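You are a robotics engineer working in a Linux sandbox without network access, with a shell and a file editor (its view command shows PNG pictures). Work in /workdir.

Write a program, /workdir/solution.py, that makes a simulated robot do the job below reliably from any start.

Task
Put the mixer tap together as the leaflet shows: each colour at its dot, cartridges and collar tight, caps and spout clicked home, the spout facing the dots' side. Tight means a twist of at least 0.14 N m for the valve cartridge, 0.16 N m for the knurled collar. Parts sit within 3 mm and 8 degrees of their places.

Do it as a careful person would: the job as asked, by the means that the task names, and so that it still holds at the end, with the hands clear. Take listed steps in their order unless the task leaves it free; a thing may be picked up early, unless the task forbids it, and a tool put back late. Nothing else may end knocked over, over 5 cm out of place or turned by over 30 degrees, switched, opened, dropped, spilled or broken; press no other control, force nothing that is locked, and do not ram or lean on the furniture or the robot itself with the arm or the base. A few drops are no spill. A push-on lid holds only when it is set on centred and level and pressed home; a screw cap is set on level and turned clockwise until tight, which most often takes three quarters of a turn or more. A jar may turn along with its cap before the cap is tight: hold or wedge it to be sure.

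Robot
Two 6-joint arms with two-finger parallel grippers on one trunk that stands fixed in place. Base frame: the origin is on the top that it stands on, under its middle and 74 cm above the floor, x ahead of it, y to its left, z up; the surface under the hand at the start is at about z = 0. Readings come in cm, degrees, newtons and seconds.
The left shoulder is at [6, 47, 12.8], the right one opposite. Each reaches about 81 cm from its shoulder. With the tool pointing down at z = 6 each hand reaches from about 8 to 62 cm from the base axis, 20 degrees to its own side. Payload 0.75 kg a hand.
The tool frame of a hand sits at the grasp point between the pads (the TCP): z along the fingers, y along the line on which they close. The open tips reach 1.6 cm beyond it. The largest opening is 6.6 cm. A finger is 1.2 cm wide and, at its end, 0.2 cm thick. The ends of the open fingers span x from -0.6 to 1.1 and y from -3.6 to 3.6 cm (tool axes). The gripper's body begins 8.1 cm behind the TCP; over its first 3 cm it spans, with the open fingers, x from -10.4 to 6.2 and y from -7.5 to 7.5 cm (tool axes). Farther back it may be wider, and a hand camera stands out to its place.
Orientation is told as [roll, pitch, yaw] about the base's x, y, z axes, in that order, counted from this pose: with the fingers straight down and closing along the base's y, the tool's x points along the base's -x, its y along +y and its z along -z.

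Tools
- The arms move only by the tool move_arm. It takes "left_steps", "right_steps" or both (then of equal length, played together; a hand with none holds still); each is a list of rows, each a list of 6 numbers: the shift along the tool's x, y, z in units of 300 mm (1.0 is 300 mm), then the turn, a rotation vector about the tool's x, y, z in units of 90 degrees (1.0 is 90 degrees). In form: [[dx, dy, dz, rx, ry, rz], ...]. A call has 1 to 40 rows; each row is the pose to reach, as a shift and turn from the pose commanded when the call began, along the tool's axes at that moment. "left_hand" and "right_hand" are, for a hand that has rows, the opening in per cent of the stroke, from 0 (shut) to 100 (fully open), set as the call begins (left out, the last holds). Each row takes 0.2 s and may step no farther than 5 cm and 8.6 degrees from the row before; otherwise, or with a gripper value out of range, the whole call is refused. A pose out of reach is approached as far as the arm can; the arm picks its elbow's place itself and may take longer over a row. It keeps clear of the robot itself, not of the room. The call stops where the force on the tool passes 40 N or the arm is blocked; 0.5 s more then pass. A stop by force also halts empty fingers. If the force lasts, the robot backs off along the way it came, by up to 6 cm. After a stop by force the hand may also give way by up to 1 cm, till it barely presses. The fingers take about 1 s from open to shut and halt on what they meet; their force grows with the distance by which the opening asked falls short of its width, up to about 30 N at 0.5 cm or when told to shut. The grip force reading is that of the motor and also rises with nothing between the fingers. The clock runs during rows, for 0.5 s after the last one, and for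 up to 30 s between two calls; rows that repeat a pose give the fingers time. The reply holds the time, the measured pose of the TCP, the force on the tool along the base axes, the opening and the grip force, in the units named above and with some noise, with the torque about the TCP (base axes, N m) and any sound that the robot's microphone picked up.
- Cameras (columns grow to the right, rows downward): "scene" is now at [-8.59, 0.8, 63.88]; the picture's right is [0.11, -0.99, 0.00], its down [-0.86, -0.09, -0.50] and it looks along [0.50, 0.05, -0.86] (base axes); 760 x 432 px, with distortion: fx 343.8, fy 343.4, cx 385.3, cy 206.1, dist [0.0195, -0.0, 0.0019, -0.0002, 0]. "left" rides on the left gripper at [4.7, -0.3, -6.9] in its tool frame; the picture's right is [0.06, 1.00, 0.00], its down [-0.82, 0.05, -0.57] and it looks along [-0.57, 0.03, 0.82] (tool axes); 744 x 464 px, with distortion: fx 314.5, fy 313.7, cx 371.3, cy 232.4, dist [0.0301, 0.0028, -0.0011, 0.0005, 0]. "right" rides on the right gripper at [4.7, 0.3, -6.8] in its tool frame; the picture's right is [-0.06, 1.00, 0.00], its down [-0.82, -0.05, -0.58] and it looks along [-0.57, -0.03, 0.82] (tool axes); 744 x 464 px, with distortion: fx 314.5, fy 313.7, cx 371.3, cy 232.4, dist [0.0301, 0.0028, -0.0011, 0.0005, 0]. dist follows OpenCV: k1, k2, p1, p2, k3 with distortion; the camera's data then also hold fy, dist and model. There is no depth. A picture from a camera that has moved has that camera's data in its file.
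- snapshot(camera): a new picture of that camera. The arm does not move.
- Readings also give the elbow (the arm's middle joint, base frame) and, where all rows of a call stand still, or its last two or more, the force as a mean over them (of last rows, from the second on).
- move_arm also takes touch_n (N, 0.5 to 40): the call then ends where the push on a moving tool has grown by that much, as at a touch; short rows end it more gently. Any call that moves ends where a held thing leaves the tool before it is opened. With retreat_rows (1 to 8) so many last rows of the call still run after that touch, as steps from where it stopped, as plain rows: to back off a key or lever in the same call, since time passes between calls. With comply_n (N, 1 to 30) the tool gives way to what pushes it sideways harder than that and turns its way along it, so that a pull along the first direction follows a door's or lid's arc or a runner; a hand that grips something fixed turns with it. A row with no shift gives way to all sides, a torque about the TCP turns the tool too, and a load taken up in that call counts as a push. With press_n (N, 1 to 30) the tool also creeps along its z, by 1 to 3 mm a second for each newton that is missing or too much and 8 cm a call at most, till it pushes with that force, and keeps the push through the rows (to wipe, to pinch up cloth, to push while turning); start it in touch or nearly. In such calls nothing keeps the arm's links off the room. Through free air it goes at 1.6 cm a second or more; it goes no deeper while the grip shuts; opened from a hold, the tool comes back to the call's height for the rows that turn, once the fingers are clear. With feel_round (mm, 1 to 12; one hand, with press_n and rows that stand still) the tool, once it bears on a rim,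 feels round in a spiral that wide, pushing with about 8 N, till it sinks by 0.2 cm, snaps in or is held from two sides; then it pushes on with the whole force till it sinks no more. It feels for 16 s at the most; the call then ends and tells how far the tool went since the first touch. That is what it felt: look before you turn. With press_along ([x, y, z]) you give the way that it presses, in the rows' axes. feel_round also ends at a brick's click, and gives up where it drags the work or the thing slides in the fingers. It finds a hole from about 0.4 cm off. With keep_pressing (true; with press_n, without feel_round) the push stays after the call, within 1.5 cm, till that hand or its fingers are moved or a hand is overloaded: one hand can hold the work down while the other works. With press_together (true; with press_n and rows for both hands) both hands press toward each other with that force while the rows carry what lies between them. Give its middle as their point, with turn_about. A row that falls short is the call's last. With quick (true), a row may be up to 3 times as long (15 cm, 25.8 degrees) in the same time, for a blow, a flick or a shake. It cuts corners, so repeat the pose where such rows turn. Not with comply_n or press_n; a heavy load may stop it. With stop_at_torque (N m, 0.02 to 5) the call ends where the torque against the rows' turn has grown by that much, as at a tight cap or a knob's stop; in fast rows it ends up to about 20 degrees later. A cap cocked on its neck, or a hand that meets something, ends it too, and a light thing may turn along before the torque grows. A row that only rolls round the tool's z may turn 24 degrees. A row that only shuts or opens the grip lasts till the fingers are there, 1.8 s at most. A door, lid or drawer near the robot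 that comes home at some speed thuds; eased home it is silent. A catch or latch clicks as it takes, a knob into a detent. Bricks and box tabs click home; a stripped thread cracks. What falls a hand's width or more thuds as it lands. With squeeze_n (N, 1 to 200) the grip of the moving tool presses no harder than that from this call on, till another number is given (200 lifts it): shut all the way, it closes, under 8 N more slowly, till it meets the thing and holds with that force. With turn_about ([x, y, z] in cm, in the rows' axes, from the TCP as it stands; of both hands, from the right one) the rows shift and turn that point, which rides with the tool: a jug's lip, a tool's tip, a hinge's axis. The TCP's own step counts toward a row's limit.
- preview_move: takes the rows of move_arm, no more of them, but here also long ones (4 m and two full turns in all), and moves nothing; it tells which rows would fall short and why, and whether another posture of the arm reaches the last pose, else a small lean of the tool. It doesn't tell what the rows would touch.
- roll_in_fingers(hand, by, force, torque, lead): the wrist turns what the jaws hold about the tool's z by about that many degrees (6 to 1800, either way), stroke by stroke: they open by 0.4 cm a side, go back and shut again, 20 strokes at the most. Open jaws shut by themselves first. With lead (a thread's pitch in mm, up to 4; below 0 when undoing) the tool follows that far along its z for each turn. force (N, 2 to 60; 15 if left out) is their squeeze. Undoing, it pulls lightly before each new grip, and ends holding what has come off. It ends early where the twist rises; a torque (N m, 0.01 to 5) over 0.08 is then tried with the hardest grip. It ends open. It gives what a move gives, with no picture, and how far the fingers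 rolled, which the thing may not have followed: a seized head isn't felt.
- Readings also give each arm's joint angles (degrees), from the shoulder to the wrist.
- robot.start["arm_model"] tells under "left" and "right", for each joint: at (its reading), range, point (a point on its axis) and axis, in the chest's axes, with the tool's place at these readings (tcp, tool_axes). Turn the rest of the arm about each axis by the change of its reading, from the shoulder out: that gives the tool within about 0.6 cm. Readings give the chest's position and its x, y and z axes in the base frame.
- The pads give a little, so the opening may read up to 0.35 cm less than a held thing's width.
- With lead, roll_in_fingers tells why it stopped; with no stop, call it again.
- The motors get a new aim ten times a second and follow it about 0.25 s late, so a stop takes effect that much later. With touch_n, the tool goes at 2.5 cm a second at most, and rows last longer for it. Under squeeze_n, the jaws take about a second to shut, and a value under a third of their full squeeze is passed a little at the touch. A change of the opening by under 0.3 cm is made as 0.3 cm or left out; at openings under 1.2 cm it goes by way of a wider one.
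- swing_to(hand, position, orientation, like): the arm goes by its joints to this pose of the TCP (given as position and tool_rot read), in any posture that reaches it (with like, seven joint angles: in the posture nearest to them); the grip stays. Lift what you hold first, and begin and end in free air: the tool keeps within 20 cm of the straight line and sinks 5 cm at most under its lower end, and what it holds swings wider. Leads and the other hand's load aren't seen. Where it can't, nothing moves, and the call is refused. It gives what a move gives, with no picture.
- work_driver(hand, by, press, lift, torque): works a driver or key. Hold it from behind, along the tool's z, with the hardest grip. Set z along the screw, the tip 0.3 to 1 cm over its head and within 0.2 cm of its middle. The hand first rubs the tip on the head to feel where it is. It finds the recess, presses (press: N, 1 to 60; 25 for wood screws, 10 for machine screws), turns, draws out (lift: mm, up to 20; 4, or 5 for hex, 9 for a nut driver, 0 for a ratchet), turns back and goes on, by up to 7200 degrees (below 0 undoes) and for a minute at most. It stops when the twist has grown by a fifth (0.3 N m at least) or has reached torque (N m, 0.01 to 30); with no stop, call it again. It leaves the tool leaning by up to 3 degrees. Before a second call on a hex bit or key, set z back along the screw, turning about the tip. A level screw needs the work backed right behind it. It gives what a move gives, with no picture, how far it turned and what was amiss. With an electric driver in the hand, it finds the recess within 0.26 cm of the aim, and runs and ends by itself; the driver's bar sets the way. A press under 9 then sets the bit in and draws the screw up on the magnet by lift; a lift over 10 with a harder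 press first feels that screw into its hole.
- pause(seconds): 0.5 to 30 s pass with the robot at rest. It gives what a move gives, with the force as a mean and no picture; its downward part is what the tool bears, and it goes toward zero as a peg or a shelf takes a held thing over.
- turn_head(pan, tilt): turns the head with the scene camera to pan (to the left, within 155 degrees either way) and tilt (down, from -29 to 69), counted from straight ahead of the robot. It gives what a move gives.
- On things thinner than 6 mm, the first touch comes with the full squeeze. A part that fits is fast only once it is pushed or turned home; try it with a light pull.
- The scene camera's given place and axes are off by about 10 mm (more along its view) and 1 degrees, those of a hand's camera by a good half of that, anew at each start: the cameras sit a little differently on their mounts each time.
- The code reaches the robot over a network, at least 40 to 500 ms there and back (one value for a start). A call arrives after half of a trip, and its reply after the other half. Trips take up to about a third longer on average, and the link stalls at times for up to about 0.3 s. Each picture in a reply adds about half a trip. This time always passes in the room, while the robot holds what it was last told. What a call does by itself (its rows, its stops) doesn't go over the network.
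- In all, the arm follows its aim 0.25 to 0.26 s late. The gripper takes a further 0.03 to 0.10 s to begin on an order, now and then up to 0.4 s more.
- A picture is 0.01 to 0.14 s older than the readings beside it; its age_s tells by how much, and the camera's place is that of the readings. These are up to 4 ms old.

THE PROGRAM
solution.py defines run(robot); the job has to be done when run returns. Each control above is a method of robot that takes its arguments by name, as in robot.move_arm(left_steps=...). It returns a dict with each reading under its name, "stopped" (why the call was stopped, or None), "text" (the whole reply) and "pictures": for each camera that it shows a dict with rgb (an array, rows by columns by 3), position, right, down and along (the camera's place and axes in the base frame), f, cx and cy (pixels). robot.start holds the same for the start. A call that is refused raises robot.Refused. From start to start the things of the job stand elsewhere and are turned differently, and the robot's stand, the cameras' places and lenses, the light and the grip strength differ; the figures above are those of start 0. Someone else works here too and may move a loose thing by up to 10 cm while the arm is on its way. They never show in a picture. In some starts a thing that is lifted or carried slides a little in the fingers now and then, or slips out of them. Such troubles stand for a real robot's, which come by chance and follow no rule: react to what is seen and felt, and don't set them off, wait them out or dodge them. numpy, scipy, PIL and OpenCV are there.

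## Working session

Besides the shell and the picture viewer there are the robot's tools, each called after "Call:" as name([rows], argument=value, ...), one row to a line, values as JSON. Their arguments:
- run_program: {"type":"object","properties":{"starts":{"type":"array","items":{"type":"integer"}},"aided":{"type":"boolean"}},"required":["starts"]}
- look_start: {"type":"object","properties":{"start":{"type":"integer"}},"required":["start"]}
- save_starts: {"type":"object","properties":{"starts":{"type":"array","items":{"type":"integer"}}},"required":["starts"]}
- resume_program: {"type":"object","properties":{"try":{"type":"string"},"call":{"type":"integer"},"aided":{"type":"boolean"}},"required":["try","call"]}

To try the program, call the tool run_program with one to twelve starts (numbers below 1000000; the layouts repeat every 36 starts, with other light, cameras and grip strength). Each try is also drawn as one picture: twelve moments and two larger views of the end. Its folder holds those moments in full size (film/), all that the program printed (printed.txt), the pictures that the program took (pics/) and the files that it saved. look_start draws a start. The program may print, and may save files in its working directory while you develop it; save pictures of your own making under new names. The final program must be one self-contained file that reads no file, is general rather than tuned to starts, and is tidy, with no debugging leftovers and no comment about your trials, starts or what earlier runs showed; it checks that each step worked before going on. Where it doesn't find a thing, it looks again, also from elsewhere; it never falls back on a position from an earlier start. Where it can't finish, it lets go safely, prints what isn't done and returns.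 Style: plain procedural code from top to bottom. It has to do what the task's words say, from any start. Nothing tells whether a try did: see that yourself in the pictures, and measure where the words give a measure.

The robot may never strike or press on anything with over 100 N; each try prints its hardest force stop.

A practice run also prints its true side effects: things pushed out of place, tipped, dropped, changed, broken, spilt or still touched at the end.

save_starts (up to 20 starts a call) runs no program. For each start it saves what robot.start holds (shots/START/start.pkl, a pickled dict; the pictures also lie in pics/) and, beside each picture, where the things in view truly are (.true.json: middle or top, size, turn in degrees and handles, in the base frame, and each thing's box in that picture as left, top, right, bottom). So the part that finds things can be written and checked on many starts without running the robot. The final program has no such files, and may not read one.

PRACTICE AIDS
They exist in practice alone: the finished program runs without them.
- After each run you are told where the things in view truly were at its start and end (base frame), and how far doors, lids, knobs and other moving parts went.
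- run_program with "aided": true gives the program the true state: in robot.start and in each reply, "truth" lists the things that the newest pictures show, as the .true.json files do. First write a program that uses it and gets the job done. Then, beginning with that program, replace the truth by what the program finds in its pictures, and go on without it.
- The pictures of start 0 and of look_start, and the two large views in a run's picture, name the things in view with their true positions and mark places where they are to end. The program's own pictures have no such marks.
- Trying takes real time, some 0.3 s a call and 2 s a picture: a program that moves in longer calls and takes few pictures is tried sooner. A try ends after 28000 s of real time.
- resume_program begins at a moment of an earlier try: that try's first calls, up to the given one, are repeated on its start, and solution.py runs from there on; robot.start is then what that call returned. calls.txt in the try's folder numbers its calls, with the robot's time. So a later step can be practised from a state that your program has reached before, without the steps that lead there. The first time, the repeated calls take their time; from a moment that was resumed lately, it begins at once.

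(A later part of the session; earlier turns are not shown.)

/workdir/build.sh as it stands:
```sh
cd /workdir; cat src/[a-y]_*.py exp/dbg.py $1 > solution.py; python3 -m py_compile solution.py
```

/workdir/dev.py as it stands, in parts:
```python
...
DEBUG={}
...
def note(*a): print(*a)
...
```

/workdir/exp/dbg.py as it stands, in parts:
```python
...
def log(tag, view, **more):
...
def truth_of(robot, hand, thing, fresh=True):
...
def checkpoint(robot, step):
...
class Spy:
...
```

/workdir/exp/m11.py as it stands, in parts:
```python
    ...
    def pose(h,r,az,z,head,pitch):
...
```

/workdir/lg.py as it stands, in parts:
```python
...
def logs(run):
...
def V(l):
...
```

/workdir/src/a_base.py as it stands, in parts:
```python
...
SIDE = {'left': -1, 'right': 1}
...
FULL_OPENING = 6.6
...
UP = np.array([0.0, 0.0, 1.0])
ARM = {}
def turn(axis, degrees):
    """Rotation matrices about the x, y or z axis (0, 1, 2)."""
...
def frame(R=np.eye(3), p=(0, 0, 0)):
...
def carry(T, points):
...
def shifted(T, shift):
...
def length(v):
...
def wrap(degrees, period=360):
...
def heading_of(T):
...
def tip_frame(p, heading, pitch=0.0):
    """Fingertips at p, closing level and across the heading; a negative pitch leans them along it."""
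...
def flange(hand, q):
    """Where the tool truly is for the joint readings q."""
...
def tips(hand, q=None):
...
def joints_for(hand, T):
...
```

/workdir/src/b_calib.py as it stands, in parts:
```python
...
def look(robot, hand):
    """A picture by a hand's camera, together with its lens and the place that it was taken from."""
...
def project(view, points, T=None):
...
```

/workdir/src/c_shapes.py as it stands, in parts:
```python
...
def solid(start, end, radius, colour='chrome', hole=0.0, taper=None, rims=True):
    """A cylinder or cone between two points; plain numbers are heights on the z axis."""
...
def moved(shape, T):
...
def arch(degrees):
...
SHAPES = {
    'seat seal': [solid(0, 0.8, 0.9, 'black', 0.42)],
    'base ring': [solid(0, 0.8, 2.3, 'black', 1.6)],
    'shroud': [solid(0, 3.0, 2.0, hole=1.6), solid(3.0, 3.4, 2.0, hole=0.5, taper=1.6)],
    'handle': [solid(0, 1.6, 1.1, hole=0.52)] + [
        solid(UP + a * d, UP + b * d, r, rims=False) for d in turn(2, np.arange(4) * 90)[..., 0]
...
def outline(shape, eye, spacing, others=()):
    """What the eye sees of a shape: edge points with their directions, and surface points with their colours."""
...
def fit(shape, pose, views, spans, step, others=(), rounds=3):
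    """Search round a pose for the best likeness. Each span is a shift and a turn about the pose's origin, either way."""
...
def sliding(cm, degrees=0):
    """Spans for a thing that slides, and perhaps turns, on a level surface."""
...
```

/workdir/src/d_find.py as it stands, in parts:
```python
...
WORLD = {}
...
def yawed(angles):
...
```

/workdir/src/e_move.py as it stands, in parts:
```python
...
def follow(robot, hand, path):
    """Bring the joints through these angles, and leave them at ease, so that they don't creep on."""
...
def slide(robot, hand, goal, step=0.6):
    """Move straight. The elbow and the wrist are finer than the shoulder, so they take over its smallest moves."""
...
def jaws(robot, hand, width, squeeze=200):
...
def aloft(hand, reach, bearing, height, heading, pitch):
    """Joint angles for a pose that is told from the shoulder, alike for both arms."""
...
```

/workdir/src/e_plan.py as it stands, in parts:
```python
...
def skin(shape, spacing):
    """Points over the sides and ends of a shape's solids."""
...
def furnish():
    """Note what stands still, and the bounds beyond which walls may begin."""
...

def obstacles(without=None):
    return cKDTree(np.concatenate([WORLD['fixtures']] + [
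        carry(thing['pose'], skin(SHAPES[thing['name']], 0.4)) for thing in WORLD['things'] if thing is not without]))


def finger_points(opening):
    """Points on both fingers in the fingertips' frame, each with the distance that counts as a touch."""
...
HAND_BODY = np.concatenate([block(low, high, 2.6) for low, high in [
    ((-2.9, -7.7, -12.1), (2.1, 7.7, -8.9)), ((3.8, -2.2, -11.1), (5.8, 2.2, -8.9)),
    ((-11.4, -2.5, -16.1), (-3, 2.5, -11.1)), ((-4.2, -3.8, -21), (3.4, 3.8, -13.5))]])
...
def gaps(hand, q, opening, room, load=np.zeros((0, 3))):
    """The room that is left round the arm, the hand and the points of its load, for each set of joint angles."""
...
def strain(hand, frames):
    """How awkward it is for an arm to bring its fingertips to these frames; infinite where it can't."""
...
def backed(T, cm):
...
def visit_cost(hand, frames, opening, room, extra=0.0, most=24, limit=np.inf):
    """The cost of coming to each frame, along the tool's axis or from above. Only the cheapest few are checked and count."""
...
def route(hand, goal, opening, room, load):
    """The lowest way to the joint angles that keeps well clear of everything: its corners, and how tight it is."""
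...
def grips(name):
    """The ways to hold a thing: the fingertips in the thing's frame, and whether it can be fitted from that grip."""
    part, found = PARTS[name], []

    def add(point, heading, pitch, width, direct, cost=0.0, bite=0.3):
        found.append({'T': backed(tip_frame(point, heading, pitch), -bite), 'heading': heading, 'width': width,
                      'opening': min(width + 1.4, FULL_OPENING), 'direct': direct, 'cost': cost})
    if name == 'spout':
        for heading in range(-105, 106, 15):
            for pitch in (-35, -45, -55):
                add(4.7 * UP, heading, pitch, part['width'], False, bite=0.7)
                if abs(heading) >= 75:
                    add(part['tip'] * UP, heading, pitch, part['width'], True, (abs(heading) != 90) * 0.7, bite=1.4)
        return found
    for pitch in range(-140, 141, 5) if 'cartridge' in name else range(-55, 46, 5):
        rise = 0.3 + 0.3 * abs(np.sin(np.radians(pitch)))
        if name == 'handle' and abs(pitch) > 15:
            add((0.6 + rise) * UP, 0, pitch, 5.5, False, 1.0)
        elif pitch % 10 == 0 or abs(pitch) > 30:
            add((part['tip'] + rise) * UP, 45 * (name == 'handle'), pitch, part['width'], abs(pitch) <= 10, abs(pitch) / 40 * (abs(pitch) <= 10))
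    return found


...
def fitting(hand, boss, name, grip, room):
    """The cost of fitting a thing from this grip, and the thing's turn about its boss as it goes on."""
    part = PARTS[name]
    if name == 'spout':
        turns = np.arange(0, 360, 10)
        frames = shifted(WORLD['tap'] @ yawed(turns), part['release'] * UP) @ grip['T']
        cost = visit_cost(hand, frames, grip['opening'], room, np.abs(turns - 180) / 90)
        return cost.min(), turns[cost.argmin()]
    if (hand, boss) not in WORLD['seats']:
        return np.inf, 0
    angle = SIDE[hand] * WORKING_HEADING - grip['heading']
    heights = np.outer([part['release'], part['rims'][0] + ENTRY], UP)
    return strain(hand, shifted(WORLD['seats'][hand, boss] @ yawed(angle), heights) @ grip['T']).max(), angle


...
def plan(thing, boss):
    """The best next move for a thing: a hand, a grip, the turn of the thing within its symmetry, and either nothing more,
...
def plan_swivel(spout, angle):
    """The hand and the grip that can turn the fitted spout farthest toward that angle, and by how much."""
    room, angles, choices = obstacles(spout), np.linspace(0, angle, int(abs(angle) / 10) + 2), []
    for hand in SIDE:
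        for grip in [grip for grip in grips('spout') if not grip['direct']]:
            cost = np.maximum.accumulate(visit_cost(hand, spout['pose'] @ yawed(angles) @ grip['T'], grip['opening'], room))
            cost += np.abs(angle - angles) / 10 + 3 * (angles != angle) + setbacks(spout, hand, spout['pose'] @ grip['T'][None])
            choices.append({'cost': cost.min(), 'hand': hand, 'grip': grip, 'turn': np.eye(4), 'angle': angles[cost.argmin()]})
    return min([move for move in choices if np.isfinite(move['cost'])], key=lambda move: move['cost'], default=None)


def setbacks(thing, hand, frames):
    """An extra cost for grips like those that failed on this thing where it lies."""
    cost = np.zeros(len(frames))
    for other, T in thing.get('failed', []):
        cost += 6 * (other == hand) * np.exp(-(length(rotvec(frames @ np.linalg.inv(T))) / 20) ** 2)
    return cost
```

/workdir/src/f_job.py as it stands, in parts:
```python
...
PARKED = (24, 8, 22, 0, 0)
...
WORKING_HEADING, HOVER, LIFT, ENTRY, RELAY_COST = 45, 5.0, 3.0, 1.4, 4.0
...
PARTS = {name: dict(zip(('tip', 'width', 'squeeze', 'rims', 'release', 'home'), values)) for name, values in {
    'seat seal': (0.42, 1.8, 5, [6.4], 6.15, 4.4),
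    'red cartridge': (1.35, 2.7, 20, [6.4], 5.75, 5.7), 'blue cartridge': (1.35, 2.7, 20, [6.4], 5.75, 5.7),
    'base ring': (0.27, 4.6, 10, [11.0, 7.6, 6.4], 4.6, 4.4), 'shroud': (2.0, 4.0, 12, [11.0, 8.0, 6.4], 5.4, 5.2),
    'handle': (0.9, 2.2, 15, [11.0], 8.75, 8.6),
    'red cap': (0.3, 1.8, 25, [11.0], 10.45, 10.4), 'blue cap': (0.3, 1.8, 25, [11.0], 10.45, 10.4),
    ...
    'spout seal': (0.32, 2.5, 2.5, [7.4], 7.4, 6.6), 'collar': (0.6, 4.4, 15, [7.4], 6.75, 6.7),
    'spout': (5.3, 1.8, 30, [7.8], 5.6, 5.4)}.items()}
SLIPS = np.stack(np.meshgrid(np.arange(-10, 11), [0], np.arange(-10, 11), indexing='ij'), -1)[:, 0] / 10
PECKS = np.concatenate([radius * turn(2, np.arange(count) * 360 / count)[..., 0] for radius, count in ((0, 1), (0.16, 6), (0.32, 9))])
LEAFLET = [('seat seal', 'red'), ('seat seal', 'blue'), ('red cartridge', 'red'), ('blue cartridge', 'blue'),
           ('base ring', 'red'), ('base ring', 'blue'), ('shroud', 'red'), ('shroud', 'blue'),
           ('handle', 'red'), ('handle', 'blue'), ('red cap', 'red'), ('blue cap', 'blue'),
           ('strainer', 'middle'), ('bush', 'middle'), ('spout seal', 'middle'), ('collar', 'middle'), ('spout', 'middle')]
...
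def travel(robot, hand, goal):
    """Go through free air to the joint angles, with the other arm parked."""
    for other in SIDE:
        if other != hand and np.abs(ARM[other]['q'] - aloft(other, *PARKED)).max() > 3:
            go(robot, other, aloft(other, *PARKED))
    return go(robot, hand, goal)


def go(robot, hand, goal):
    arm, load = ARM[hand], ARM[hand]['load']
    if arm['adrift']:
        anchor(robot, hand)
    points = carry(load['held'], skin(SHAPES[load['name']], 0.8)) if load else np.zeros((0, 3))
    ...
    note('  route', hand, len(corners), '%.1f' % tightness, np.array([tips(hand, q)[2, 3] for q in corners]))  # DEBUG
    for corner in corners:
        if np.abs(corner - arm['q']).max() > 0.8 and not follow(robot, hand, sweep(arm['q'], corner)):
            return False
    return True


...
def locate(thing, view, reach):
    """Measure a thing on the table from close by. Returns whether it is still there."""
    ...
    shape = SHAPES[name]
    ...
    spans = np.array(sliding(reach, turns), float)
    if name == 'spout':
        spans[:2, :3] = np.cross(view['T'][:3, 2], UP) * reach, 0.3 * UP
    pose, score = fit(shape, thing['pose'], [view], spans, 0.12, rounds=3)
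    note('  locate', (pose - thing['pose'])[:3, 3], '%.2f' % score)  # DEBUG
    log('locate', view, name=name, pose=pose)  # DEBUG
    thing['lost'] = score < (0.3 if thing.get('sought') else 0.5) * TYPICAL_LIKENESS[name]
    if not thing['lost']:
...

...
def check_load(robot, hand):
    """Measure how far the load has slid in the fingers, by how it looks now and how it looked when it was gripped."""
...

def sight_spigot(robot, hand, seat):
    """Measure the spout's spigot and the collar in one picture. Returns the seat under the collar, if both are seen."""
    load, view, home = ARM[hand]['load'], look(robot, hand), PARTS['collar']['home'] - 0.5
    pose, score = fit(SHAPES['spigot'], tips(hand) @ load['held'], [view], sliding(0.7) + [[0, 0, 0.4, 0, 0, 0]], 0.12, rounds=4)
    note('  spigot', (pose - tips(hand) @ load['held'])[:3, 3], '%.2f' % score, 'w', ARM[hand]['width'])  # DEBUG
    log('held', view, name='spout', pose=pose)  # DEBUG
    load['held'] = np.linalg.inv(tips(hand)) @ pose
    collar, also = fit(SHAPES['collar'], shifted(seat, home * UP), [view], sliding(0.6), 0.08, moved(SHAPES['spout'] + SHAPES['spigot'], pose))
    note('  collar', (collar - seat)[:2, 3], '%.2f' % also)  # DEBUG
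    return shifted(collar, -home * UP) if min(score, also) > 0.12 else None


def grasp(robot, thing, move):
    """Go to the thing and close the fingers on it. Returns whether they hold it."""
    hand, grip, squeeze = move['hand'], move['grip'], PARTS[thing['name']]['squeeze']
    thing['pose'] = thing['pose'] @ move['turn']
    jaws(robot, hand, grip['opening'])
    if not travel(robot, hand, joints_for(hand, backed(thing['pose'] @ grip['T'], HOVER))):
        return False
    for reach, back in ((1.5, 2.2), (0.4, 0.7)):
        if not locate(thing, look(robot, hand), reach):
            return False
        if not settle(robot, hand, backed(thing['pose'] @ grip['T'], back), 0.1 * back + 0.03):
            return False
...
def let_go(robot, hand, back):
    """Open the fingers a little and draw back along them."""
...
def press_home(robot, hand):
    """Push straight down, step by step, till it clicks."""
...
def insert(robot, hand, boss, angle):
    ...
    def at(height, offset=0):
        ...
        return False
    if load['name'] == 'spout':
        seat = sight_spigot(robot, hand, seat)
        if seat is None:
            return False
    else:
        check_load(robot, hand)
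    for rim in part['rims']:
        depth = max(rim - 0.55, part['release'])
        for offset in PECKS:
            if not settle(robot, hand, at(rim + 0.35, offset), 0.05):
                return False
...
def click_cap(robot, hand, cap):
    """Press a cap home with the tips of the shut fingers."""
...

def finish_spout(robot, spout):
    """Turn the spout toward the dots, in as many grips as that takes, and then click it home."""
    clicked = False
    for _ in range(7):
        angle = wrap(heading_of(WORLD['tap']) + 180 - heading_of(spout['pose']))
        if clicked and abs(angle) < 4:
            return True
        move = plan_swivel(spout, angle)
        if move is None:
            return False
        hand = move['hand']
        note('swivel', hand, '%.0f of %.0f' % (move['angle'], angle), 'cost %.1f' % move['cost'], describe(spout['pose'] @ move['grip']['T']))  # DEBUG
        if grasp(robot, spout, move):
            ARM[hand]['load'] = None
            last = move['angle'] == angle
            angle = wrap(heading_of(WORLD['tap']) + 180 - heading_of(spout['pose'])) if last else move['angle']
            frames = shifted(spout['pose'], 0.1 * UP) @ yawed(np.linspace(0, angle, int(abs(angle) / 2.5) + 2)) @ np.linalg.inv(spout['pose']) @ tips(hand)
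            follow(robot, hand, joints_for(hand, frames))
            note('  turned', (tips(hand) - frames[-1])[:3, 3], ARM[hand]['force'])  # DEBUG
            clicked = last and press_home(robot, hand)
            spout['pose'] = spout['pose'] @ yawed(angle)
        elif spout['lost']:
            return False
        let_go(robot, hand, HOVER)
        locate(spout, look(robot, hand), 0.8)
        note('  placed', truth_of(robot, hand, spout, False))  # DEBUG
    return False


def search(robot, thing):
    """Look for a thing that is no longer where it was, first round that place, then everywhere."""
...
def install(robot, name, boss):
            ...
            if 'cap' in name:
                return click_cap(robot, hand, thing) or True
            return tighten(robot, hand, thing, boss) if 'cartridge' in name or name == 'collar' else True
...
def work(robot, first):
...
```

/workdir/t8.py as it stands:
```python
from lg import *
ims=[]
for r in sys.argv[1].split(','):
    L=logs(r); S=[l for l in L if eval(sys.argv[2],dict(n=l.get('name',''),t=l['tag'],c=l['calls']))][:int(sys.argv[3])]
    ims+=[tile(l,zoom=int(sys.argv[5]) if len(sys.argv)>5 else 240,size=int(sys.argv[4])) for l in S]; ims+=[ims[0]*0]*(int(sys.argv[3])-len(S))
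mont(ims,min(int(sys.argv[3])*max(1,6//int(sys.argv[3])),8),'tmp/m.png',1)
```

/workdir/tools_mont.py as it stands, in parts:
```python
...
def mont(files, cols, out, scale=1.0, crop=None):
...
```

```bash
cd /workdir
python3 - <<'E'
import re
p='src/e_plan.py'; s=open(p).read()
a=s.index("    if name == 'spout':\n        for heading in range(-105"); b=s.index("    for pitch in range(-140")
s=s[:a]+"""    if name == 'spout':
        for heading in (0, 180):
            for pitch in range(-55, 46, 5):
                add(arch(75), heading, pitch, part['width'], True, bite=1.0)
        return found
"""+s[b:]
s=s.replace("""        frames = shifted(WORLD['tap'] @ yawed(turns), part['release'] * UP) @ grip['T']
        cost = visit_cost(hand, frames, grip['opening'], room, np.abs(turns - 180) / 90)
""","""        frames = shifted(WORLD['tap'] @ yawed(turns), (part['release'] + 0.8) * UP) @ grip['T']
        cost = visit_cost(hand, frames, grip['opening'], room, np.abs(turns - 180) / 180)
""")
s=s.replace("for grip in [grip for grip in grips('spout') if not grip['direct']]:","for grip in grips('spout'):")
s=s.replace("""def obstacles(without=None):
    return cKDTree(np.concatenate([WORLD['fixtures']] + [
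        carry(thing['pose'], skin(SHAPES[thing['name']], 0.4)) for thing in WORLD['things'] if thing is not without]))
""","""def obstacles(without=None):
    \"\"\"Points on everything but the given thing: the fixtures, the parts, and a hand that holds one of them.\"\"\"
    parts = [carry(thing['pose'], skin(SHAPES[thing['name']], 0.4)) for thing in WORLD['things'] if thing is not without]
    hands = [carry(tips(hand), HAND_BODY) for hand in SIDE if ARM[hand]['load'] and ARM[hand]['load'] is not without]
    return cKDTree(np.concatenate([WORLD['fixtures']] + parts + hands))
""")
s=s.replace("""def setbacks(""",'''def viewpoints(hand, point):
    """Two postures in which a hand's camera looks down aslant at a point, from different sides."""
    headings, pitches = [values.ravel() for values in np.meshgrid(np.arange(0, 360, 10), [-35, -45, -55])]
    eyes = point - turn(2, headings) @ [14.5, 0, -9.5]
    frames = tip_frame(eyes, headings, pitches) @ frame(p=ARM[hand]['tips'][:3, 3] - ARM[hand]['mount'][:3, 3])
    cost = visit_cost(hand, frames, FULL_OPENING, obstacles(), most=len(frames))
    pairs = cost[:, None] + cost + 8 * np.cos(np.radians(headings[:, None] - headings)) ** 2
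    best = sorted(np.unravel_index(pairs.argmin(), pairs.shape), key=lambda k: -cost[k])
    return list(joints_for(hand, frames[best])) if np.isfinite(pairs.min()) else []


def setbacks(''')
open(p,'w').write(s)

p='src/f_job.py'; s=open(p).read()
s=s.replace("'spout': (5.3, 1.8, 30, [7.8], 5.6, 5.4)","'spout': (None, 1.8, 30, [7.8], 5.6, 5.4)")
a=s.index("def sight_spigot"); b=s.index("def grasp")
s=s[:a]+'''def sight_spigot(robot, hand, seat):
    """Measure with the other hand's camera how the held spout's spigot hangs over the collar. Returns whether both are seen."""
    load, watcher, views = ARM[hand]['load'], next(other for other in SIDE if other != hand), []
    resting, collar = load['pose'], shifted(seat, (PARTS['collar']['home'] - 0.5) * UP)
    load['pose'] = tips(hand) @ load['held']
    jaws(robot, watcher, FULL_OPENING)
    for q in viewpoints(watcher, seat[:3, 3] + 8.6 * UP):
        if go(robot, watcher, q, 1.3):
            views.append(look(robot, watcher))
    pose, load['pose'] = load['pose'], resting
    if not views:
        return False
    spigot, score = fit(SHAPES['spigot'], pose, views, sliding(1.6) + [[0, 0, 0.8, 0, 0, 0]], 0.2, rounds=4)
    seen, also = fit(SHAPES['collar'], collar, views, sliding(0.8) + [[0, 0, 0.4, 0, 0, 0]], 0.12, moved(SHAPES['spigot'], spigot), 4)
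    note('  spigot', (spigot - pose)[:3, 3], '%.2f' % score, 'collar', (seen - collar)[:3, 3], '%.2f' % also, 'w', ARM[hand]['width'])  # DEBUG
    for view in views:  # DEBUG
        log('watch', view, name='spigot', pose=spigot)  # DEBUG
        log('watch', view, name='collar', pose=seen)  # DEBUG
    load['held'] = np.linalg.inv(tips(hand)) @ shifted(spigot, (collar - seen)[:3, 3])
    return min(score, also) > 0.12


'''+s[b:]
s=s.replace("""    if load['name'] == 'spout':
        seat = sight_spigot(robot, hand, seat)
        if seat is None:
            return False
    else:
        check_load(robot, hand)
    for rim in part['rims']:
        depth = max(rim - 0.55, part['release'])
        for offset in PECKS:
""","""    if load['name'] != 'spout':
        check_load(robot, hand)
    for rim in part['rims']:
        depth = max(rim - 0.55, part['release'])
        for offset in PECKS:
            if load['name'] == 'spout' and not (slide(robot, hand, at(rim + 1)) and sight_spigot(robot, hand, seat)):
                return False
""")
s=s.replace("""    if name == 'spout':
        spans[:2, :3] = np.cross(view['T'][:3, 2], UP) * reach, 0.3 * UP
""","""    if name == 'spout':
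        spans[:2, :3] = thing['pose'][:3, :2].T * [[0.3 * reach], [reach]] * [1, 1, 0]
""")
s=s.replace("""    return go(robot, hand, goal)


def go(robot, hand, goal):
""","""    return go(robot, hand, goal, 1.3)


def go(robot, hand, goal, tightest=np.inf):
""")
s=s.replace("""    for corner in corners:
        if np.abs(corner""","""    if tightness > tightest:
        return False
    for corner in corners:
        if np.abs(corner""")
a=s.index("def finish_spout"); b=s.index("def search")
s=s[:a]+'''def finish_spout(robot, spout):
    """Turn the spout toward the dots, in as many grips as that takes, and then click it home."""
    def askew():
        return wrap(heading_of(WORLD['tap']) + 180 - heading_of(spout['pose']))
    for _ in range(8):
        move = plan_swivel(spout, askew())
        if move is None:
            break
        hand, last, clicked = move['hand'], move['angle'] == askew(), False
        note('swivel', hand, '%.0f of %.0f' % (move['angle'], askew()), 'cost %.1f' % move['cost'], describe(spout['pose'] @ move['grip']['T']))  # DEBUG
        if grasp(robot, spout, move):
            ARM[hand]['load'], angle = None, askew() if last else move['angle']
            axis = WORLD['seats'].get((hand, 'middle'), WORLD['tap'])
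            turns = axis @ yawed(np.linspace(0, angle, int(abs(angle) / 2.5) + 2)) @ np.linalg.inv(axis)
            start = tips(hand)  # DEBUG
            follow(robot, hand, joints_for(hand, turns @ tips(hand)))
            note('  turned %.1f' % angle, (tips(hand) - turns[-1] @ start)[:3, 3], ARM[hand]['force'])  # DEBUG
            spout['pose'] = turns[-1] @ spout['pose']
            clicked = last and abs(angle) < 5 and press_home(robot, hand)
        elif spout['lost']:
            break
        let_go(robot, hand, HOVER)
        found = locate(spout, look(robot, hand), 0.8)
        note('  placed', truth_of(robot, hand, spout, False), 'askew %.1f' % askew())  # DEBUG
        if clicked and found and abs(askew()) < 5:
            return True
    return False


'''+s[b:]
s=s.replace("""    if not travel(robot, hand, joints_for(hand, backed(thing['pose'] @ grip['T'], HOVER))):
        return False
    for reach""","""    if not travel(robot, hand, joints_for(hand, backed(thing['pose'] @ grip['T'], HOVER))):
        return False
    for reach""")
s=s.replace("return click_cap(robot, hand, thing) or True","return click_cap(robot, hand, thing)")
open(p,'w').write(s)
E
cat > t14.py <<'E'
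from dev import *
def describe(T): return '%.0f/%.0f' % (np.degrees(np.arctan2(-T[0, 1], T[1, 1])), np.degrees(np.arctan2(T[2, 0], -T[2, 2])))
for s,shift in [(1,(0,0)),(2,(0,0)),(4,(0,0)),(5,(0,0)),(4,(-5,0)),(5,(3.5,4)),(1,(-4,0)),(2,(3,-5))]:
    W=pickle.load(open(f'tmp/w{s}.pkl','rb')); WORLD.clear(); WORLD.update(W['world']); ARM.clear(); ARM.update(W['arm']); WORLD['things']=W['things']
    d=np.r_[shift,0]; WORLD['tap']=shifted(WORLD['tap'],d); WORLD['rack']=shifted(WORLD['rack'],d); WORLD['leaflet']=shifted(WORLD['leaflet'][0],d),WORLD['leaflet'][1]
    th=[t for t in WORLD['things'] if t['name']=='spout'][0]; th['pose']=shifted(th['pose'],d)
    furnish(); WORLD['seats']={}
    WORLD['things']=[th]+[dict(name=n,pose=WORLD['tap']@frame(p=[0,WORLD['bosses'][b],PARTS[n]['home']])) for n,b in LEAFLET[:-1]]
    for h in SIDE: ARM[h].update(q=aloft(h,*PARKED),load=None)
    t0=time.time(); m=plan(th,'middle'); h,g=m['hand'],m['grip']; T=th['pose']@g['T']; o='%s %s c%.1f angle %d'%(h,describe(T),m['cost'],m['angle'])
    o+=' r%.1f'%route(h,joints_for(h,backed(T,HOVER)),g['opening'],obstacles(),np.zeros((0,3)))[1]
    ARM[h]['q']=joints_for(h,shifted(T,4*UP)); goal=shifted(WORLD['tap']@yawed(m['angle']),9.2*UP); q=joints_for(h,goal@g['T'])
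    o+=' r%.1f'%route(h,q,g['width'],obstacles(th),carry(np.linalg.inv(g['T']),skin(SHAPES['spout'],.8)))[1]; ARM[h].update(q=q,load=th); th['pose']=goal
    w=[x for x in SIDE if x!=h][0]
    for q in viewpoints(w,WORLD['tap'][:3,3]+8.6*UP):
        o+=' view %s s%.1f r%.1f'%(describe(tips(w,q)),strain(w,tips(w,q)),route(w,q,6.6,obstacles(),np.zeros((0,3)))[1]); ARM[w]['q']=q
    ARM[h]['load']=None; th['pose']=shifted(goal,-3.7*UP)
    for k in range(5):
        a=wrap(heading_of(WORLD['tap'])+180-heading_of(th['pose'])); m=plan_swivel(th,a); o+=' | %s%.0f/%.0f(%.1f) %s'%(m['hand'][0],m['angle'],a,m['cost'],describe(th['pose']@m['grip']['T'])); th['pose']=th['pose']@yawed(m['angle'])
        if abs(a)<1: break
    print(WORLD['tap'][:2,3].round(),'%.1fs'%(time.time()-t0),o,flush=True)
E
python3 t14.py
```

```text
[29. -2.] 2.2s right 90/-5 c0.3 angle 180 r-0.1 r-0.1 view -130/-55 s2.0 r-0.1 view -120/-55 s2.0 r-0.3 | r0/0(0.1) 0/0
[34.  3.] 1.5s right 90/-15 c0.6 angle 220 r-0.1 r-0.1 view -140/-45 s1.4 r-0.1 view -60/-45 s1.2 r-0.1 | r-40/-40(2.0) -140/25 | l0/0(0.2) -0/-5
[30. 18.] 1.5s left -90/-35 c1.9 angle 210 r-0.1 r-0.0 view 80/-55 s1.8 r-0.1 view 80/-55 s1.8 r-0.3 | l-30/-30(0.2) 29/0 | l-0/-0(0.1) -1/0
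[34. 13.] 2.4s right 90/-35 c1.8 angle 240 r-0.1 r0.8 view -140/-35 s1.0 r-0.1 view -50/-35 s0.6 r-0.1 | l-60/-60(0.3) 60/0 | l0/0(0.1) 0/0
[25. 18.] 1.4s left -90/-25 c1.3 angle 190 r-0.1 r-0.1 | l-10/-10(0.1) 9/0 | l0/0(0.1) -1/0
[37. 17.] 3.1s right 90/-45 c2.9 angle 240 r-0.1 r0.9 view -130/-35 s1.0 r-0.1 view -40/-35 s0.6 r-0.1 | l-60/-60(0.3) 60/0 | l0/0(0.1) 0/0
[25. -2.] 1.8s right 90/5 c0.3 angle 180 r-0.1 r-0.1 view -130/-55 s2.0 r-0.1 view -130/-55 s2.0 r-0.3 | r0/0(0.2) 0/5
[37. -2.] 1.6s right 90/-10 c0.4 angle 200 r-0.1 r-0.1 view -120/-55 s1.9 r-0.1 view -90/-45 s1.3 r-0.3 | r-20/-20(0.2) 20/-15 | r0/0(0.2) -0/-15
```

```bash
cd /workdir; cat >> t14.py <<'E'
E
python3 - <<'E'
s=open('/workdir/t14.py').read()
s=s.replace("    for q in viewpoints(","""    if len(sys.argv)>1:
      for pitch in (-35,-45,-55):
        H=np.arange(-180,180,15); F=tip_frame(WORLD['tap'][:3,3]+8.6*UP-turn(2,H)@[14.5,0,-9.5],H,pitch)@frame(p=ARM[w]['tips'][:3,3]-ARM[w]['mount'][:3,3])
        st=np.array([F,backed(F,2),backed(F,HOVER),shifted(F,LIFT*UP)]); S=strain(w,st).max(0); G=gaps(w,joints_for(w,st),6.6,obstacles()).min(0)
        print('  ',pitch,' '.join('%d:%.1f/%.1f'%x for x in zip(H,S,G) if np.isfinite(x[1])))
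    for q in viewpoints(""")
open('/workdir/t14.py','w').write(s)
E
python3 t14.py 1 | cut -c1-200 | sed -n '1,4p;9,12p;17,20p'
```

```text
   -35 -135:0.9/-0.2 -120:0.9/-0.2 -105:0.8/-0.8 -90:0.7/-0.3 -75:0.6/-0.3 -60:0.6/-0.5
   -45 -135:1.4/-0.7 -120:1.4/0.1 -105:1.3/-0.6 -90:1.3/-0.4 -75:1.1/-0.3 -60:1.1/-0.6
   -55 -135:2.0/0.6 -120:2.0/1.4 -105:2.0/-0.2 -90:2.0/-0.2 -75:2.3/-0.1
[29. -2.] 2.2s right 90/-5 c0.3 angle 180 r-0.1 r-0.1 view -130/-55 s2.0 r-0.1 view -120/-55 s2.0 r-0.3 | r0/0(0.1) 0/0
   -35 60:1.2/-0.5 75:0.6/-0.2 90:0.7/-0.8 105:0.8/-0.7
   -45 60:1.9/-0.3 75:1.0/0.4 90:1.1/-0.5 105:1.2/-0.3
   -55 75:2.0/0.9 90:1.8/-0.1 105:1.8/-0.5
[30. 18.] 1.6s left -90/-35 c1.9 angle 210 r-0.1 r-0.0 view 80/-55 s1.8 r-0.1 view 80/-55 s1.8 r-0.3 | l-30/-30(0.2) 29/0 | l-0/-0(0.1) -1/0
   -35 75:1.0/-1.0 90:0.7/-0.9 105:0.7/-0.7
   -45 75:1.4/-1.0 90:1.1/-0.6 105:1.2/-0.7 120:1.3/-0.7
   -55 75:2.6/-0.7 90:1.8/-0.6 105:1.9/-0.5 120:1.9/-0.2
[25. 18.] 1.5s left -90/-25 c1.3 angle 190 r-0.1 r-0.1 | l-10/-10(0.1) 9/0 | l0/0(0.1) -1/0
```

```bash
cd /workdir; python3 - <<'E'
p='src/e_plan.py'; s=open(p).read()
a=s.index("    headings, pitches = [values"); b=s.index("    pairs = cost[:, None]")
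s=s[:a]+"""    headings, pitches, away = [values.ravel() for values in np.meshgrid(np.arange(0, 360, 10), [-40, -48, -56], [15, 17.5, 20, 23])]
    eyes = point - away[:, None] * turn(2, headings)[..., 0] + 8.5 * UP
    frames = tip_frame(eyes, headings, pitches) @ frame(p=ARM[hand]['tips'][:3, 3] - ARM[hand]['mount'][:3, 3])
    cost = strain(hand, frames) + away / 4
    gap = gaps(hand, joints_for(hand, frames[np.isfinite(cost)]), FULL_OPENING, obstacles())
    cost[np.isfinite(cost)] += np.where(gap > 0.7, 2 * (2 - gap), np.inf)
"""+s[b:]
s=s.replace("8 * np.cos(np.radians(headings[:, None] - headings)) ** 2","12 * np.cos(np.radians(headings[:, None] - headings)) ** 2")
open(p,'w').write(s)
s=open('t14.py').read()
s=s.replace("o+=' view %s s%.1f r%.1f'%(describe(tips(w,q)),","o+=' view %s d%.0f s%.1f r%.1f'%(describe(tips(w,q)),length((flange(w,q)@ARM[w]['mount']-WORLD['tap'])[:2,3]),")
open('t14.py','w').write(s)
E
python3 t14.py | cut -c1-200
```

```text
[29. -2.] 1.8s right 90/-5 c0.3 angle 180 r-0.1 r-0.1 view -60/-40 d23 s0.9 r-0.1 view -150/-40 d18 s1.2 r0.2 | r0/0(0.1) 0/0
[34.  3.] 1.5s right 90/-15 c0.6 angle 220 r-0.1 r-0.1 view -60/-40 d18 s0.8 r-0.1 view -140/-40 d15 s1.2 r-0.1 | r-40/-40(2.0) -140/25 | l0/0(0.2) -0/-5
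[30. 18.] 1.5s left -90/-35 c1.9 angle 210 r-0.1 r-0.0 view 60/-40 d20 s1.8 r-0.1 view 120/-56 d18 s1.9 r-0.1 | l-30/-30(0.2) 29/0 | l-0/-0(0.1) -1/0
[34. 13.] 2.4s right 90/-35 c1.8 angle 240 r-0.1 r0.8 view -140/-40 d15 s1.2 r-0.1 view -40/-40 d15 s0.9 r-0.1 | l-60/-60(0.3) 60/0 | l0/0(0.1) 0/0
[25. 18.] 1.5s left -90/-25 c1.3 angle 190 r-0.1 r-0.1 view 130/-56 d17 s2.2 r-0.1 view 80/-40 d20 s0.8 r-0.1 | l-10/-10(0.1) 9/0 | l0/0(0.1) -1/0
[37. 17.] 2.4s right 90/-45 c2.9 angle 240 r-0.1 r0.9 view -120/-48 d15 s1.6 r-0.1 view -30/-40 d15 s0.9 r-0.1 | l-60/-60(0.3) 60/0 | l0/0(0.1) 0/0
[25. -2.] 1.9s right 90/5 c0.3 angle 180 r-0.1 r-0.1 view -70/-40 d23 s0.8 r-0.1 view -150/-48 d20 s1.6 r-0.0 | r0/0(0.2) 0/5
[37. -2.] 1.8s right 90/-10 c0.4 angle 200 r-0.1 r-0.1 view -40/-40 d23 s1.2 r-0.1 view -130/-48 d15 s1.5 r-0.1 | r-20/-20(0.2) 20/-15 | r0/0(0.2) -0/-15
```

```bash
cd /workdir; ls -t exp | head -5; cat exp/$(ls -t exp | grep '^m' | head -1) | head -30; sed -n '966,971p' runs/038_start0/calls.txt | cut -c1-200; head -3 runs/038_start0/calls.txt | cut -c1-200; grep -h '== step 16' runs/038_*/notes.txt
```

```text
dbg.py
m17.py
m16.py
m15.py
m13.py

def run(robot):
    begin(robot); hand='right'; R={}
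    T=forward(hand,aloft(hand,42,0,22,0,0))[0]
    r=robot.swing_to(hand=hand,position=T[:3,3].tolist(),orientation=Rotation.from_matrix(T[:3,:3]@DOWN).as_euler('xyz',degrees=True).tolist())
    def series(name,rows,n,**o):
        R[name]=[]
        for k in range(n):
            r=robot.move_arm(right_steps=(np.array(rows)/[30,30,30,90,90,90]).tolist(),**o)
            R[name].append(np.r_[r['right_position'],r['right_tool_rot'],r['right_ft_force'],np.array(r['right_joint angles'])[[0,1,3,4,5,6]],r['time_s']])
    z=lambda d:[0,0,d,0,0,0]; y=lambda d:[0,d,0,0,0,0]
    series('still',[z(0)],12); series('z.3',[z(.3)]*2,12); series('z.03',[z(.03)]*2,12); series('z.3 one',[z(.3)],12)
    series('y.1',[y(.1)]*2,16); series('y.02',[y(.02)]*2,16); series('y.1 long',[y(.1)]*8,12); series('y.5 fine',[y(.05*k) for k in range(1,11)],12); series('y.5',[y(-.5)],16)
    series('up',[z(-1.5*k) for k in range(1,4)],2); series('z1 fine',[z(.05*k) for k in range(1,11)],12)
    pickle.dump(R,open('mov.pkl','wb'))
966 1972.3 s move_arm
967 1975.4 s move_arm
968 1975.7 s snapshot
969 1977.3 s move_arm
970 1982.2 s move_arm
971 1986.0 s move_arm
1 0.9 s swing_to
2 4.2 s move_arm
3 5.3 s swing_to
== step 16 calls 968 cpu 84
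== step 16 calls 922 cpu 75
== step 16 calls 1006 cpu 84
== step 16 calls 937 cpu 77
```

```bash
cd /workdir; cat > exp/res.py <<'E'

import glob
def run(robot):
    DEBUG['aided'] = 'truth' in robot.start
    now = robot.start['time_s']
    for d in sorted(glob.glob('/workdir/runs/0[3-9]*') + glob.glob('/workdir/runs/1*'))[::-1]:
        if not os.path.exists(d + '/calls.txt') or not os.path.exists(d + '/notes.txt'): continue
        T = {int(l.split()[0]): float(l.split()[1]) for l in open(d + '/calls.txt') if l[0].isdigit()}
        hit = [int(l.split()[2]) for l in open(d + '/notes.txt') if l.startswith('== step') and l.split()[2] != '99' and abs(T.get(int(l.split()[4]), -9) - now) < 0.7]
        if hit: break
    else: print('no state for', now); return
    S = pickle.load(open(d + '/state%d.pkl' % hit[0], 'rb')); ARM.update(S['arm']); WORLD.update(S['world']); DEBUG['calls'] = S['calls']
    robot = Spy(robot); note('resumed', d, hit)
    for thing in WORLD['things']: thing.pop('failed', None)
    checkpoint(robot, 0)
    work(robot, hit[0])
E
sh build.sh exp/res.py
```

```text
(no output)
```

Call:
resume_program(try="038_start0", call=968, aided=true)

```text
start 0: the program ran to its end; ended at 2276 s after 131 calls; force stops 0; side effects: none; picture: runs/039_start0/film.png
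truly, at the start (base frame, cm): seat seal middle [18.2, 21.3, 0.4], turned 157.0 degrees; base ring middle [32.9, 22.3, 0.4], turned 90.0 degrees; valve shroud middle [44.1, -3.7, 1.7], turned -103.0 degrees; cross handle middle [23.8, 29.4, 0.8], turned 92.0 degrees; seat seal middle [26.8, -14.3, 0.4], turned -156.0 degrees; base ring middle [16.7, -35.6, 0.4], turned -61.0 degrees; valve shroud middle [13.2, -2.5, 1.7], turned 75.0 degrees; cross handle middle [11.0, -12.7, 0.8], turned 168.0 degrees; flow strainer middle [13.9, 18.3, 0.4], turned -99.0 degrees; spout bush middle [48.9, -38.7, 0.7], turned -160.0 degrees; spout seal middle [29.9, 47.1, 0.4], turned -31.0 degrees; valve cartridge middle [44.5, 16.8, 1.4], turned 87.0 degrees; index cap middle [34.5, -28.8, 0.6], turned -41.0 degrees; valve cartridge middle [52.7, 33.7, 1.4], turned -101.0 degrees; index cap middle [24.6, 4.2, 0.6], turned -70.0 degrees; knurled collar middle [31.9, 33.9, 0.9], turned -108.0 degrees
truly, at the end (base frame, cm): base ring middle [34.4, 10.5, 4.8], turned 90.0 degrees; valve shroud middle [34.5, -4.5, 6.9], turned -102.0 degrees; cross handle middle [34.4, 10.5, 9.4], turned 91.0 degrees; base ring middle [34.4, -4.5, 4.8], turned -61.0 degrees; valve shroud middle [34.4, 10.6, 6.9], turned 30.0 degrees; cross handle middle [34.5, -4.5, 9.4], turned 180.0 degrees; spout bush middle [34.6, 3.0, 5.9], turned -87.0 degrees; spout seal middle [34.5, 2.9, 7.0], turned -78.0 degrees; index cap middle [34.5, 10.5, 10.9], turned 92.0 degrees; index cap middle [34.5, -4.5, 10.9], turned 174.0 degrees; knurled collar middle [34.5, 3.0, 7.1], turned 179.0 degrees; tap spout middle [69.3, -33.1, 1.2], turned -159.0 degrees
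Not done, from this step on: spout at the middle boss
```

```bash
cd /workdir; cut -c1-220 runs/039_start0/notes.txt | head -50; python3 t8.py "039_start0" "True" 18 70
```

```text
resumed /workdir/runs/038_start0 [16]
== step 0 calls 968 cpu 1
spout middle right [ 45.02 -19.17] cost 0.7 head 89 pitch -18 
  route left 3 -0.1 [11.57 22.   22.  ]
  route right 3 -0.1 [22.16 17.97 17.97]
  locate [-0.05  0.48  0.  ] 0.64
  locate [0.   0.03 0.  ] 0.57
  at [0.01 0.12 0.01]
  shut 1.73
  route right 3 0.2 [23.   23.   22.58]
  route left 3 -0.1 [22.   13.32 13.32]
  route left 4 -0.1 [13.1  19.   13.32 13.32]
  spigot [ 0.7  -0.6  -0.74] 0.08 collar [-0.02 -0.01  0.05] 0.42 w 1.75
  route left 3 -0.1 [13.33 22.   22.  ]
  route right 3 0.7 [23.   23.   16.99]
  in hand [ 0.   0.  -0.1] 0.93 w 1.75
spout middle right [ 44.98 -18.66] cost 0.6 head 89 pitch -18 
  route right 3 -0.1 [21.24 17.97 17.97]
  locate [ 0.31 -0.47  0.  ] 0.25
  locate [-0.26  0.02  0.  ] 0.25
  at [0.11 0.04 0.01]
  shut 0.0
  FAILED [ 44.52 -22.82  13.18] 
spout middle right [ 45.03 -19.12] cost 1.4 head -98 pitch 23 
  route right 3 -0.1 [19.   19.   17.85]
  locate [-0.5  -0.05  0.  ] 0.17
  FAILED [ 44.23 -24.83  17.9 ] 
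  route right 3 -0.1 [17.9 22.  22. ]
  route right 3 -0.1 [22.01 20.   20.  ]
  route right 3 -0.1 [20.08 21.   21.  ]
  route right 3 -0.1 [21.04 20.   20.  ]
  route right 3 -0.1 [20.1 20.  20. ]
  found again [3.73 1.11 0.  ]
spout middle right [ 48.76 -18.01] cost 1.4 head 17 pitch -27 
  route right 3 -0.1 [20.08 17.73 17.73]
  locate [-0.07  1.2   0.  ] 0.11
  FAILED [ 50.68 -17.44  17.73] 
  route right 3 -0.1 [17.73 22.   22.  ]
  route right 3 -0.1 [22.02 23.   23.  ]
  route right 3 -0.1 [23.14 20.   20.  ]
  route right 3 -0.1 [19.98 21.   21.  ]
  route right 3 -0.1 [21.06 20.   20.  ]
  found again [0.24 1.72 0.  ]
spout middle right [ 49.   -16.28] cost 2.3 head -78 pitch 27 
  route right 3 -0.1 [20.13 17.73 17.73]
  locate [0.03 0.48 0.  ] 0.27
  locate [0.   0.25 0.  ] 0.22
  at [-0.13 -0.1   0.15]
  shut 0.0
  FAILED [ 49.23 -11.25  13.16] 
```

View /workdir/runs/039_start0/film.png

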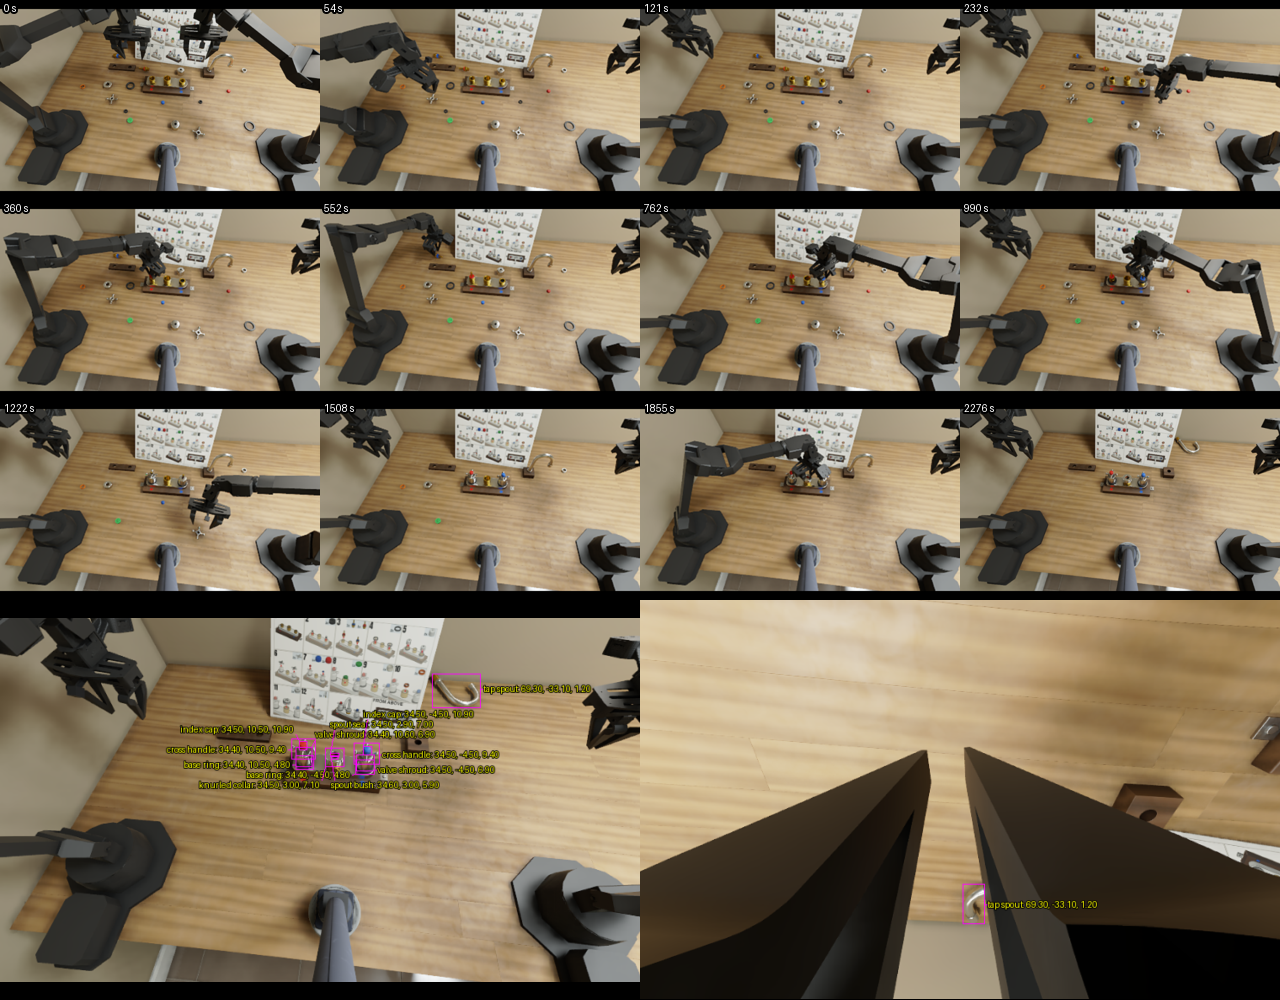

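```bash
cd /workdir; cat > t15.py <<'E'
from lg import *
L=[l for r in sys.argv[1].split(',') for l in logs(r) if l['tag']=='watch']; ims=[]
for a,b in list(zip(L[::2],L[1::2]))[:int(sys.argv[2])]:
    v=V(a); im=v['rgb'][:,:,::-1].copy()
    for l,col in ((a,(0,255,0)),(b,(255,0,255))):
        e=outline(moved(SHAPES[l['name']],l['pose']),v['T'][:3,3],.25)[0]; [cv2.circle(im,(int(p[0]),int(p[1])),0,col,-1) for p in project(v,e[:,0])]
    c=project(v,b['pose'][None,:3,3]+3.5*UP)[0].astype(int); h=int(sys.argv[3])
    ims.append(cv2.resize(cv2.getRectSubPix(im,(2*h,2*h),(float(c[0]),float(c[1])))[::-1,::-1],(400,400),interpolation=cv2.INTER_CUBIC))
    print([(t['centre'],t['tilt'],t['yaw'],t['foot_top_z']) for t in a['truth'] if t['name']=='tap spout'],a['pose'][:3,3],a['pose'][:3,2])
mont(ims,min(4,len(ims)),'tmp/m.png',1)
E
python3 t15.py 039_start0 4 170
```

```text
[] [35.13  2.02  8.48] [-0. -0.  1.]
[] [35.13  2.02  8.48] [-0. -0.  1.]
```

View /workdir/tmp/m.png

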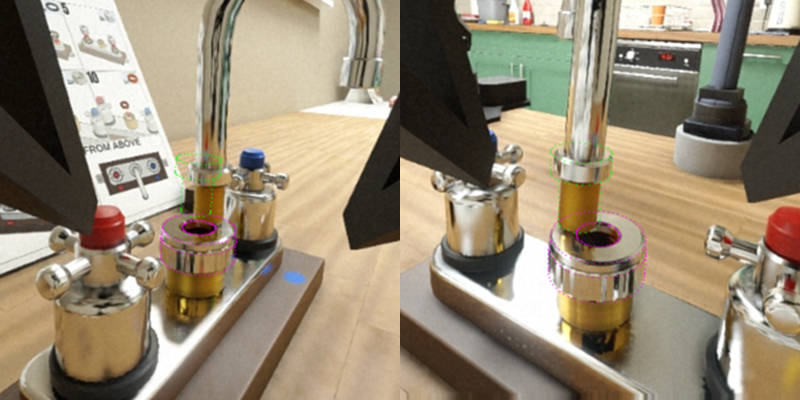

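```bash
cd /workdir; cat > t16.py <<'E'
from lg import *
L=[l for l in logs('039_start0') if l['tag']=='watch']; views=[V(l) for l in L[::2]]; pose=shifted(L[0]['pose'],[-.7,.6,.74]); print(pose[:3,3],heading_of(pose))
def show(sh,p):
    ims=[]
    for v in views:
        im=v['rgb'][:,:,::-1].copy(); c=project(v,p[None,:3,3]+4*UP)[0]; h=110; k=3
        im=cv2.warpAffine(im,np.array([[k,0,k*(h*.6-c[0])],[0,k,k*(h-c[1])]]),(int(1.2*h*k),2*h*k),flags=cv2.INTER_CUBIC)
        e=outline(moved(sh,p),v['T'][:3,3],.25)[0]; [cv2.circle(im,tuple(((q-c+[h*.6,h])*k).astype(int).tolist()),1,(0,255,0),-1) for q in project(v,e[:,0])]
        ims.append(im[::-1,::-1])
    return ims
sh=[solid(0.25,2.6,0.9,'brass'),solid(2.6,3.5,1.3),solid(3.5,10.2,.9,rims=False)]
G=frame(p=arch(75)); t0=time.time()
p,s=fit(moved(sh,np.linalg.inv(G)),pose@G,views,[[0,0,0,8,0,0],[0,0,0,0,8,0],[0,0,1,0,0,0]],.2,rounds=1); p=p@np.linalg.inv(G); print(p[:3,3],p[:3,2],s,time.time()-t0)
p,s=fit(sh,p,views,np.diag([.3,.3,.3,2,2,0])[:5],.15,rounds=4); print(p[:3,3],p[:3,2],s,time.time()-t0)
I=show(sh,p)
for r in (.75,.8,.85,.9,.95):
  for z0 in (0,.25,.5):
    sh2=[solid(z0,2.6,r,'brass')]+sh[1:]; q,s=fit(sh2,p,views,np.diag([.15,.15,.15,.7,.7,0])[:5],.15,rounds=3); print(r,z0,q[:3,3],'%.2f'%s)
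cv2.imwrite('tmp/m.png',np.hstack(I))
E
python3 t16.py
```

```text
[34.43  2.62  9.22] -139.94443669790448
[34.43  1.34  8.1 ] [-0.    0.09  1.  ] 0.36151060557962456 0.46405839920043945
[34.48  1.51  8.06] [-0.01  0.06  1.  ] 0.4845581717842138 1.3324251174926758
0.75 0 [34.44  1.48  8.09] 0.48
0.75 0.25 [34.48  1.51  8.06] 0.48
0.75 0.5 [34.45  1.49  8.08] 0.45
0.8 0 [34.47  1.49  8.23] 0.49
0.8 0.25 [34.48  1.51  8.06] 0.50
0.8 0.5 [34.45  1.49  8.08] 0.46
0.85 0 [34.5   1.54  8.26] 0.49
0.85 0.25 [34.48  1.51  8.06] 0.50
0.85 0.5 [34.48  1.49  8.08] 0.46
0.9 0 [34.5   1.51  8.26] 0.46
0.9 0.25 [34.48  1.51  8.06] 0.48
0.9 0.5 [34.5   1.49  8.08] 0.43
0.95 0 [34.51  1.55  8.27] 0.41
0.95 0.25 [34.45  1.46  8.09] 0.43
0.95 0.5 [34.44  1.49  8.08] 0.39
```

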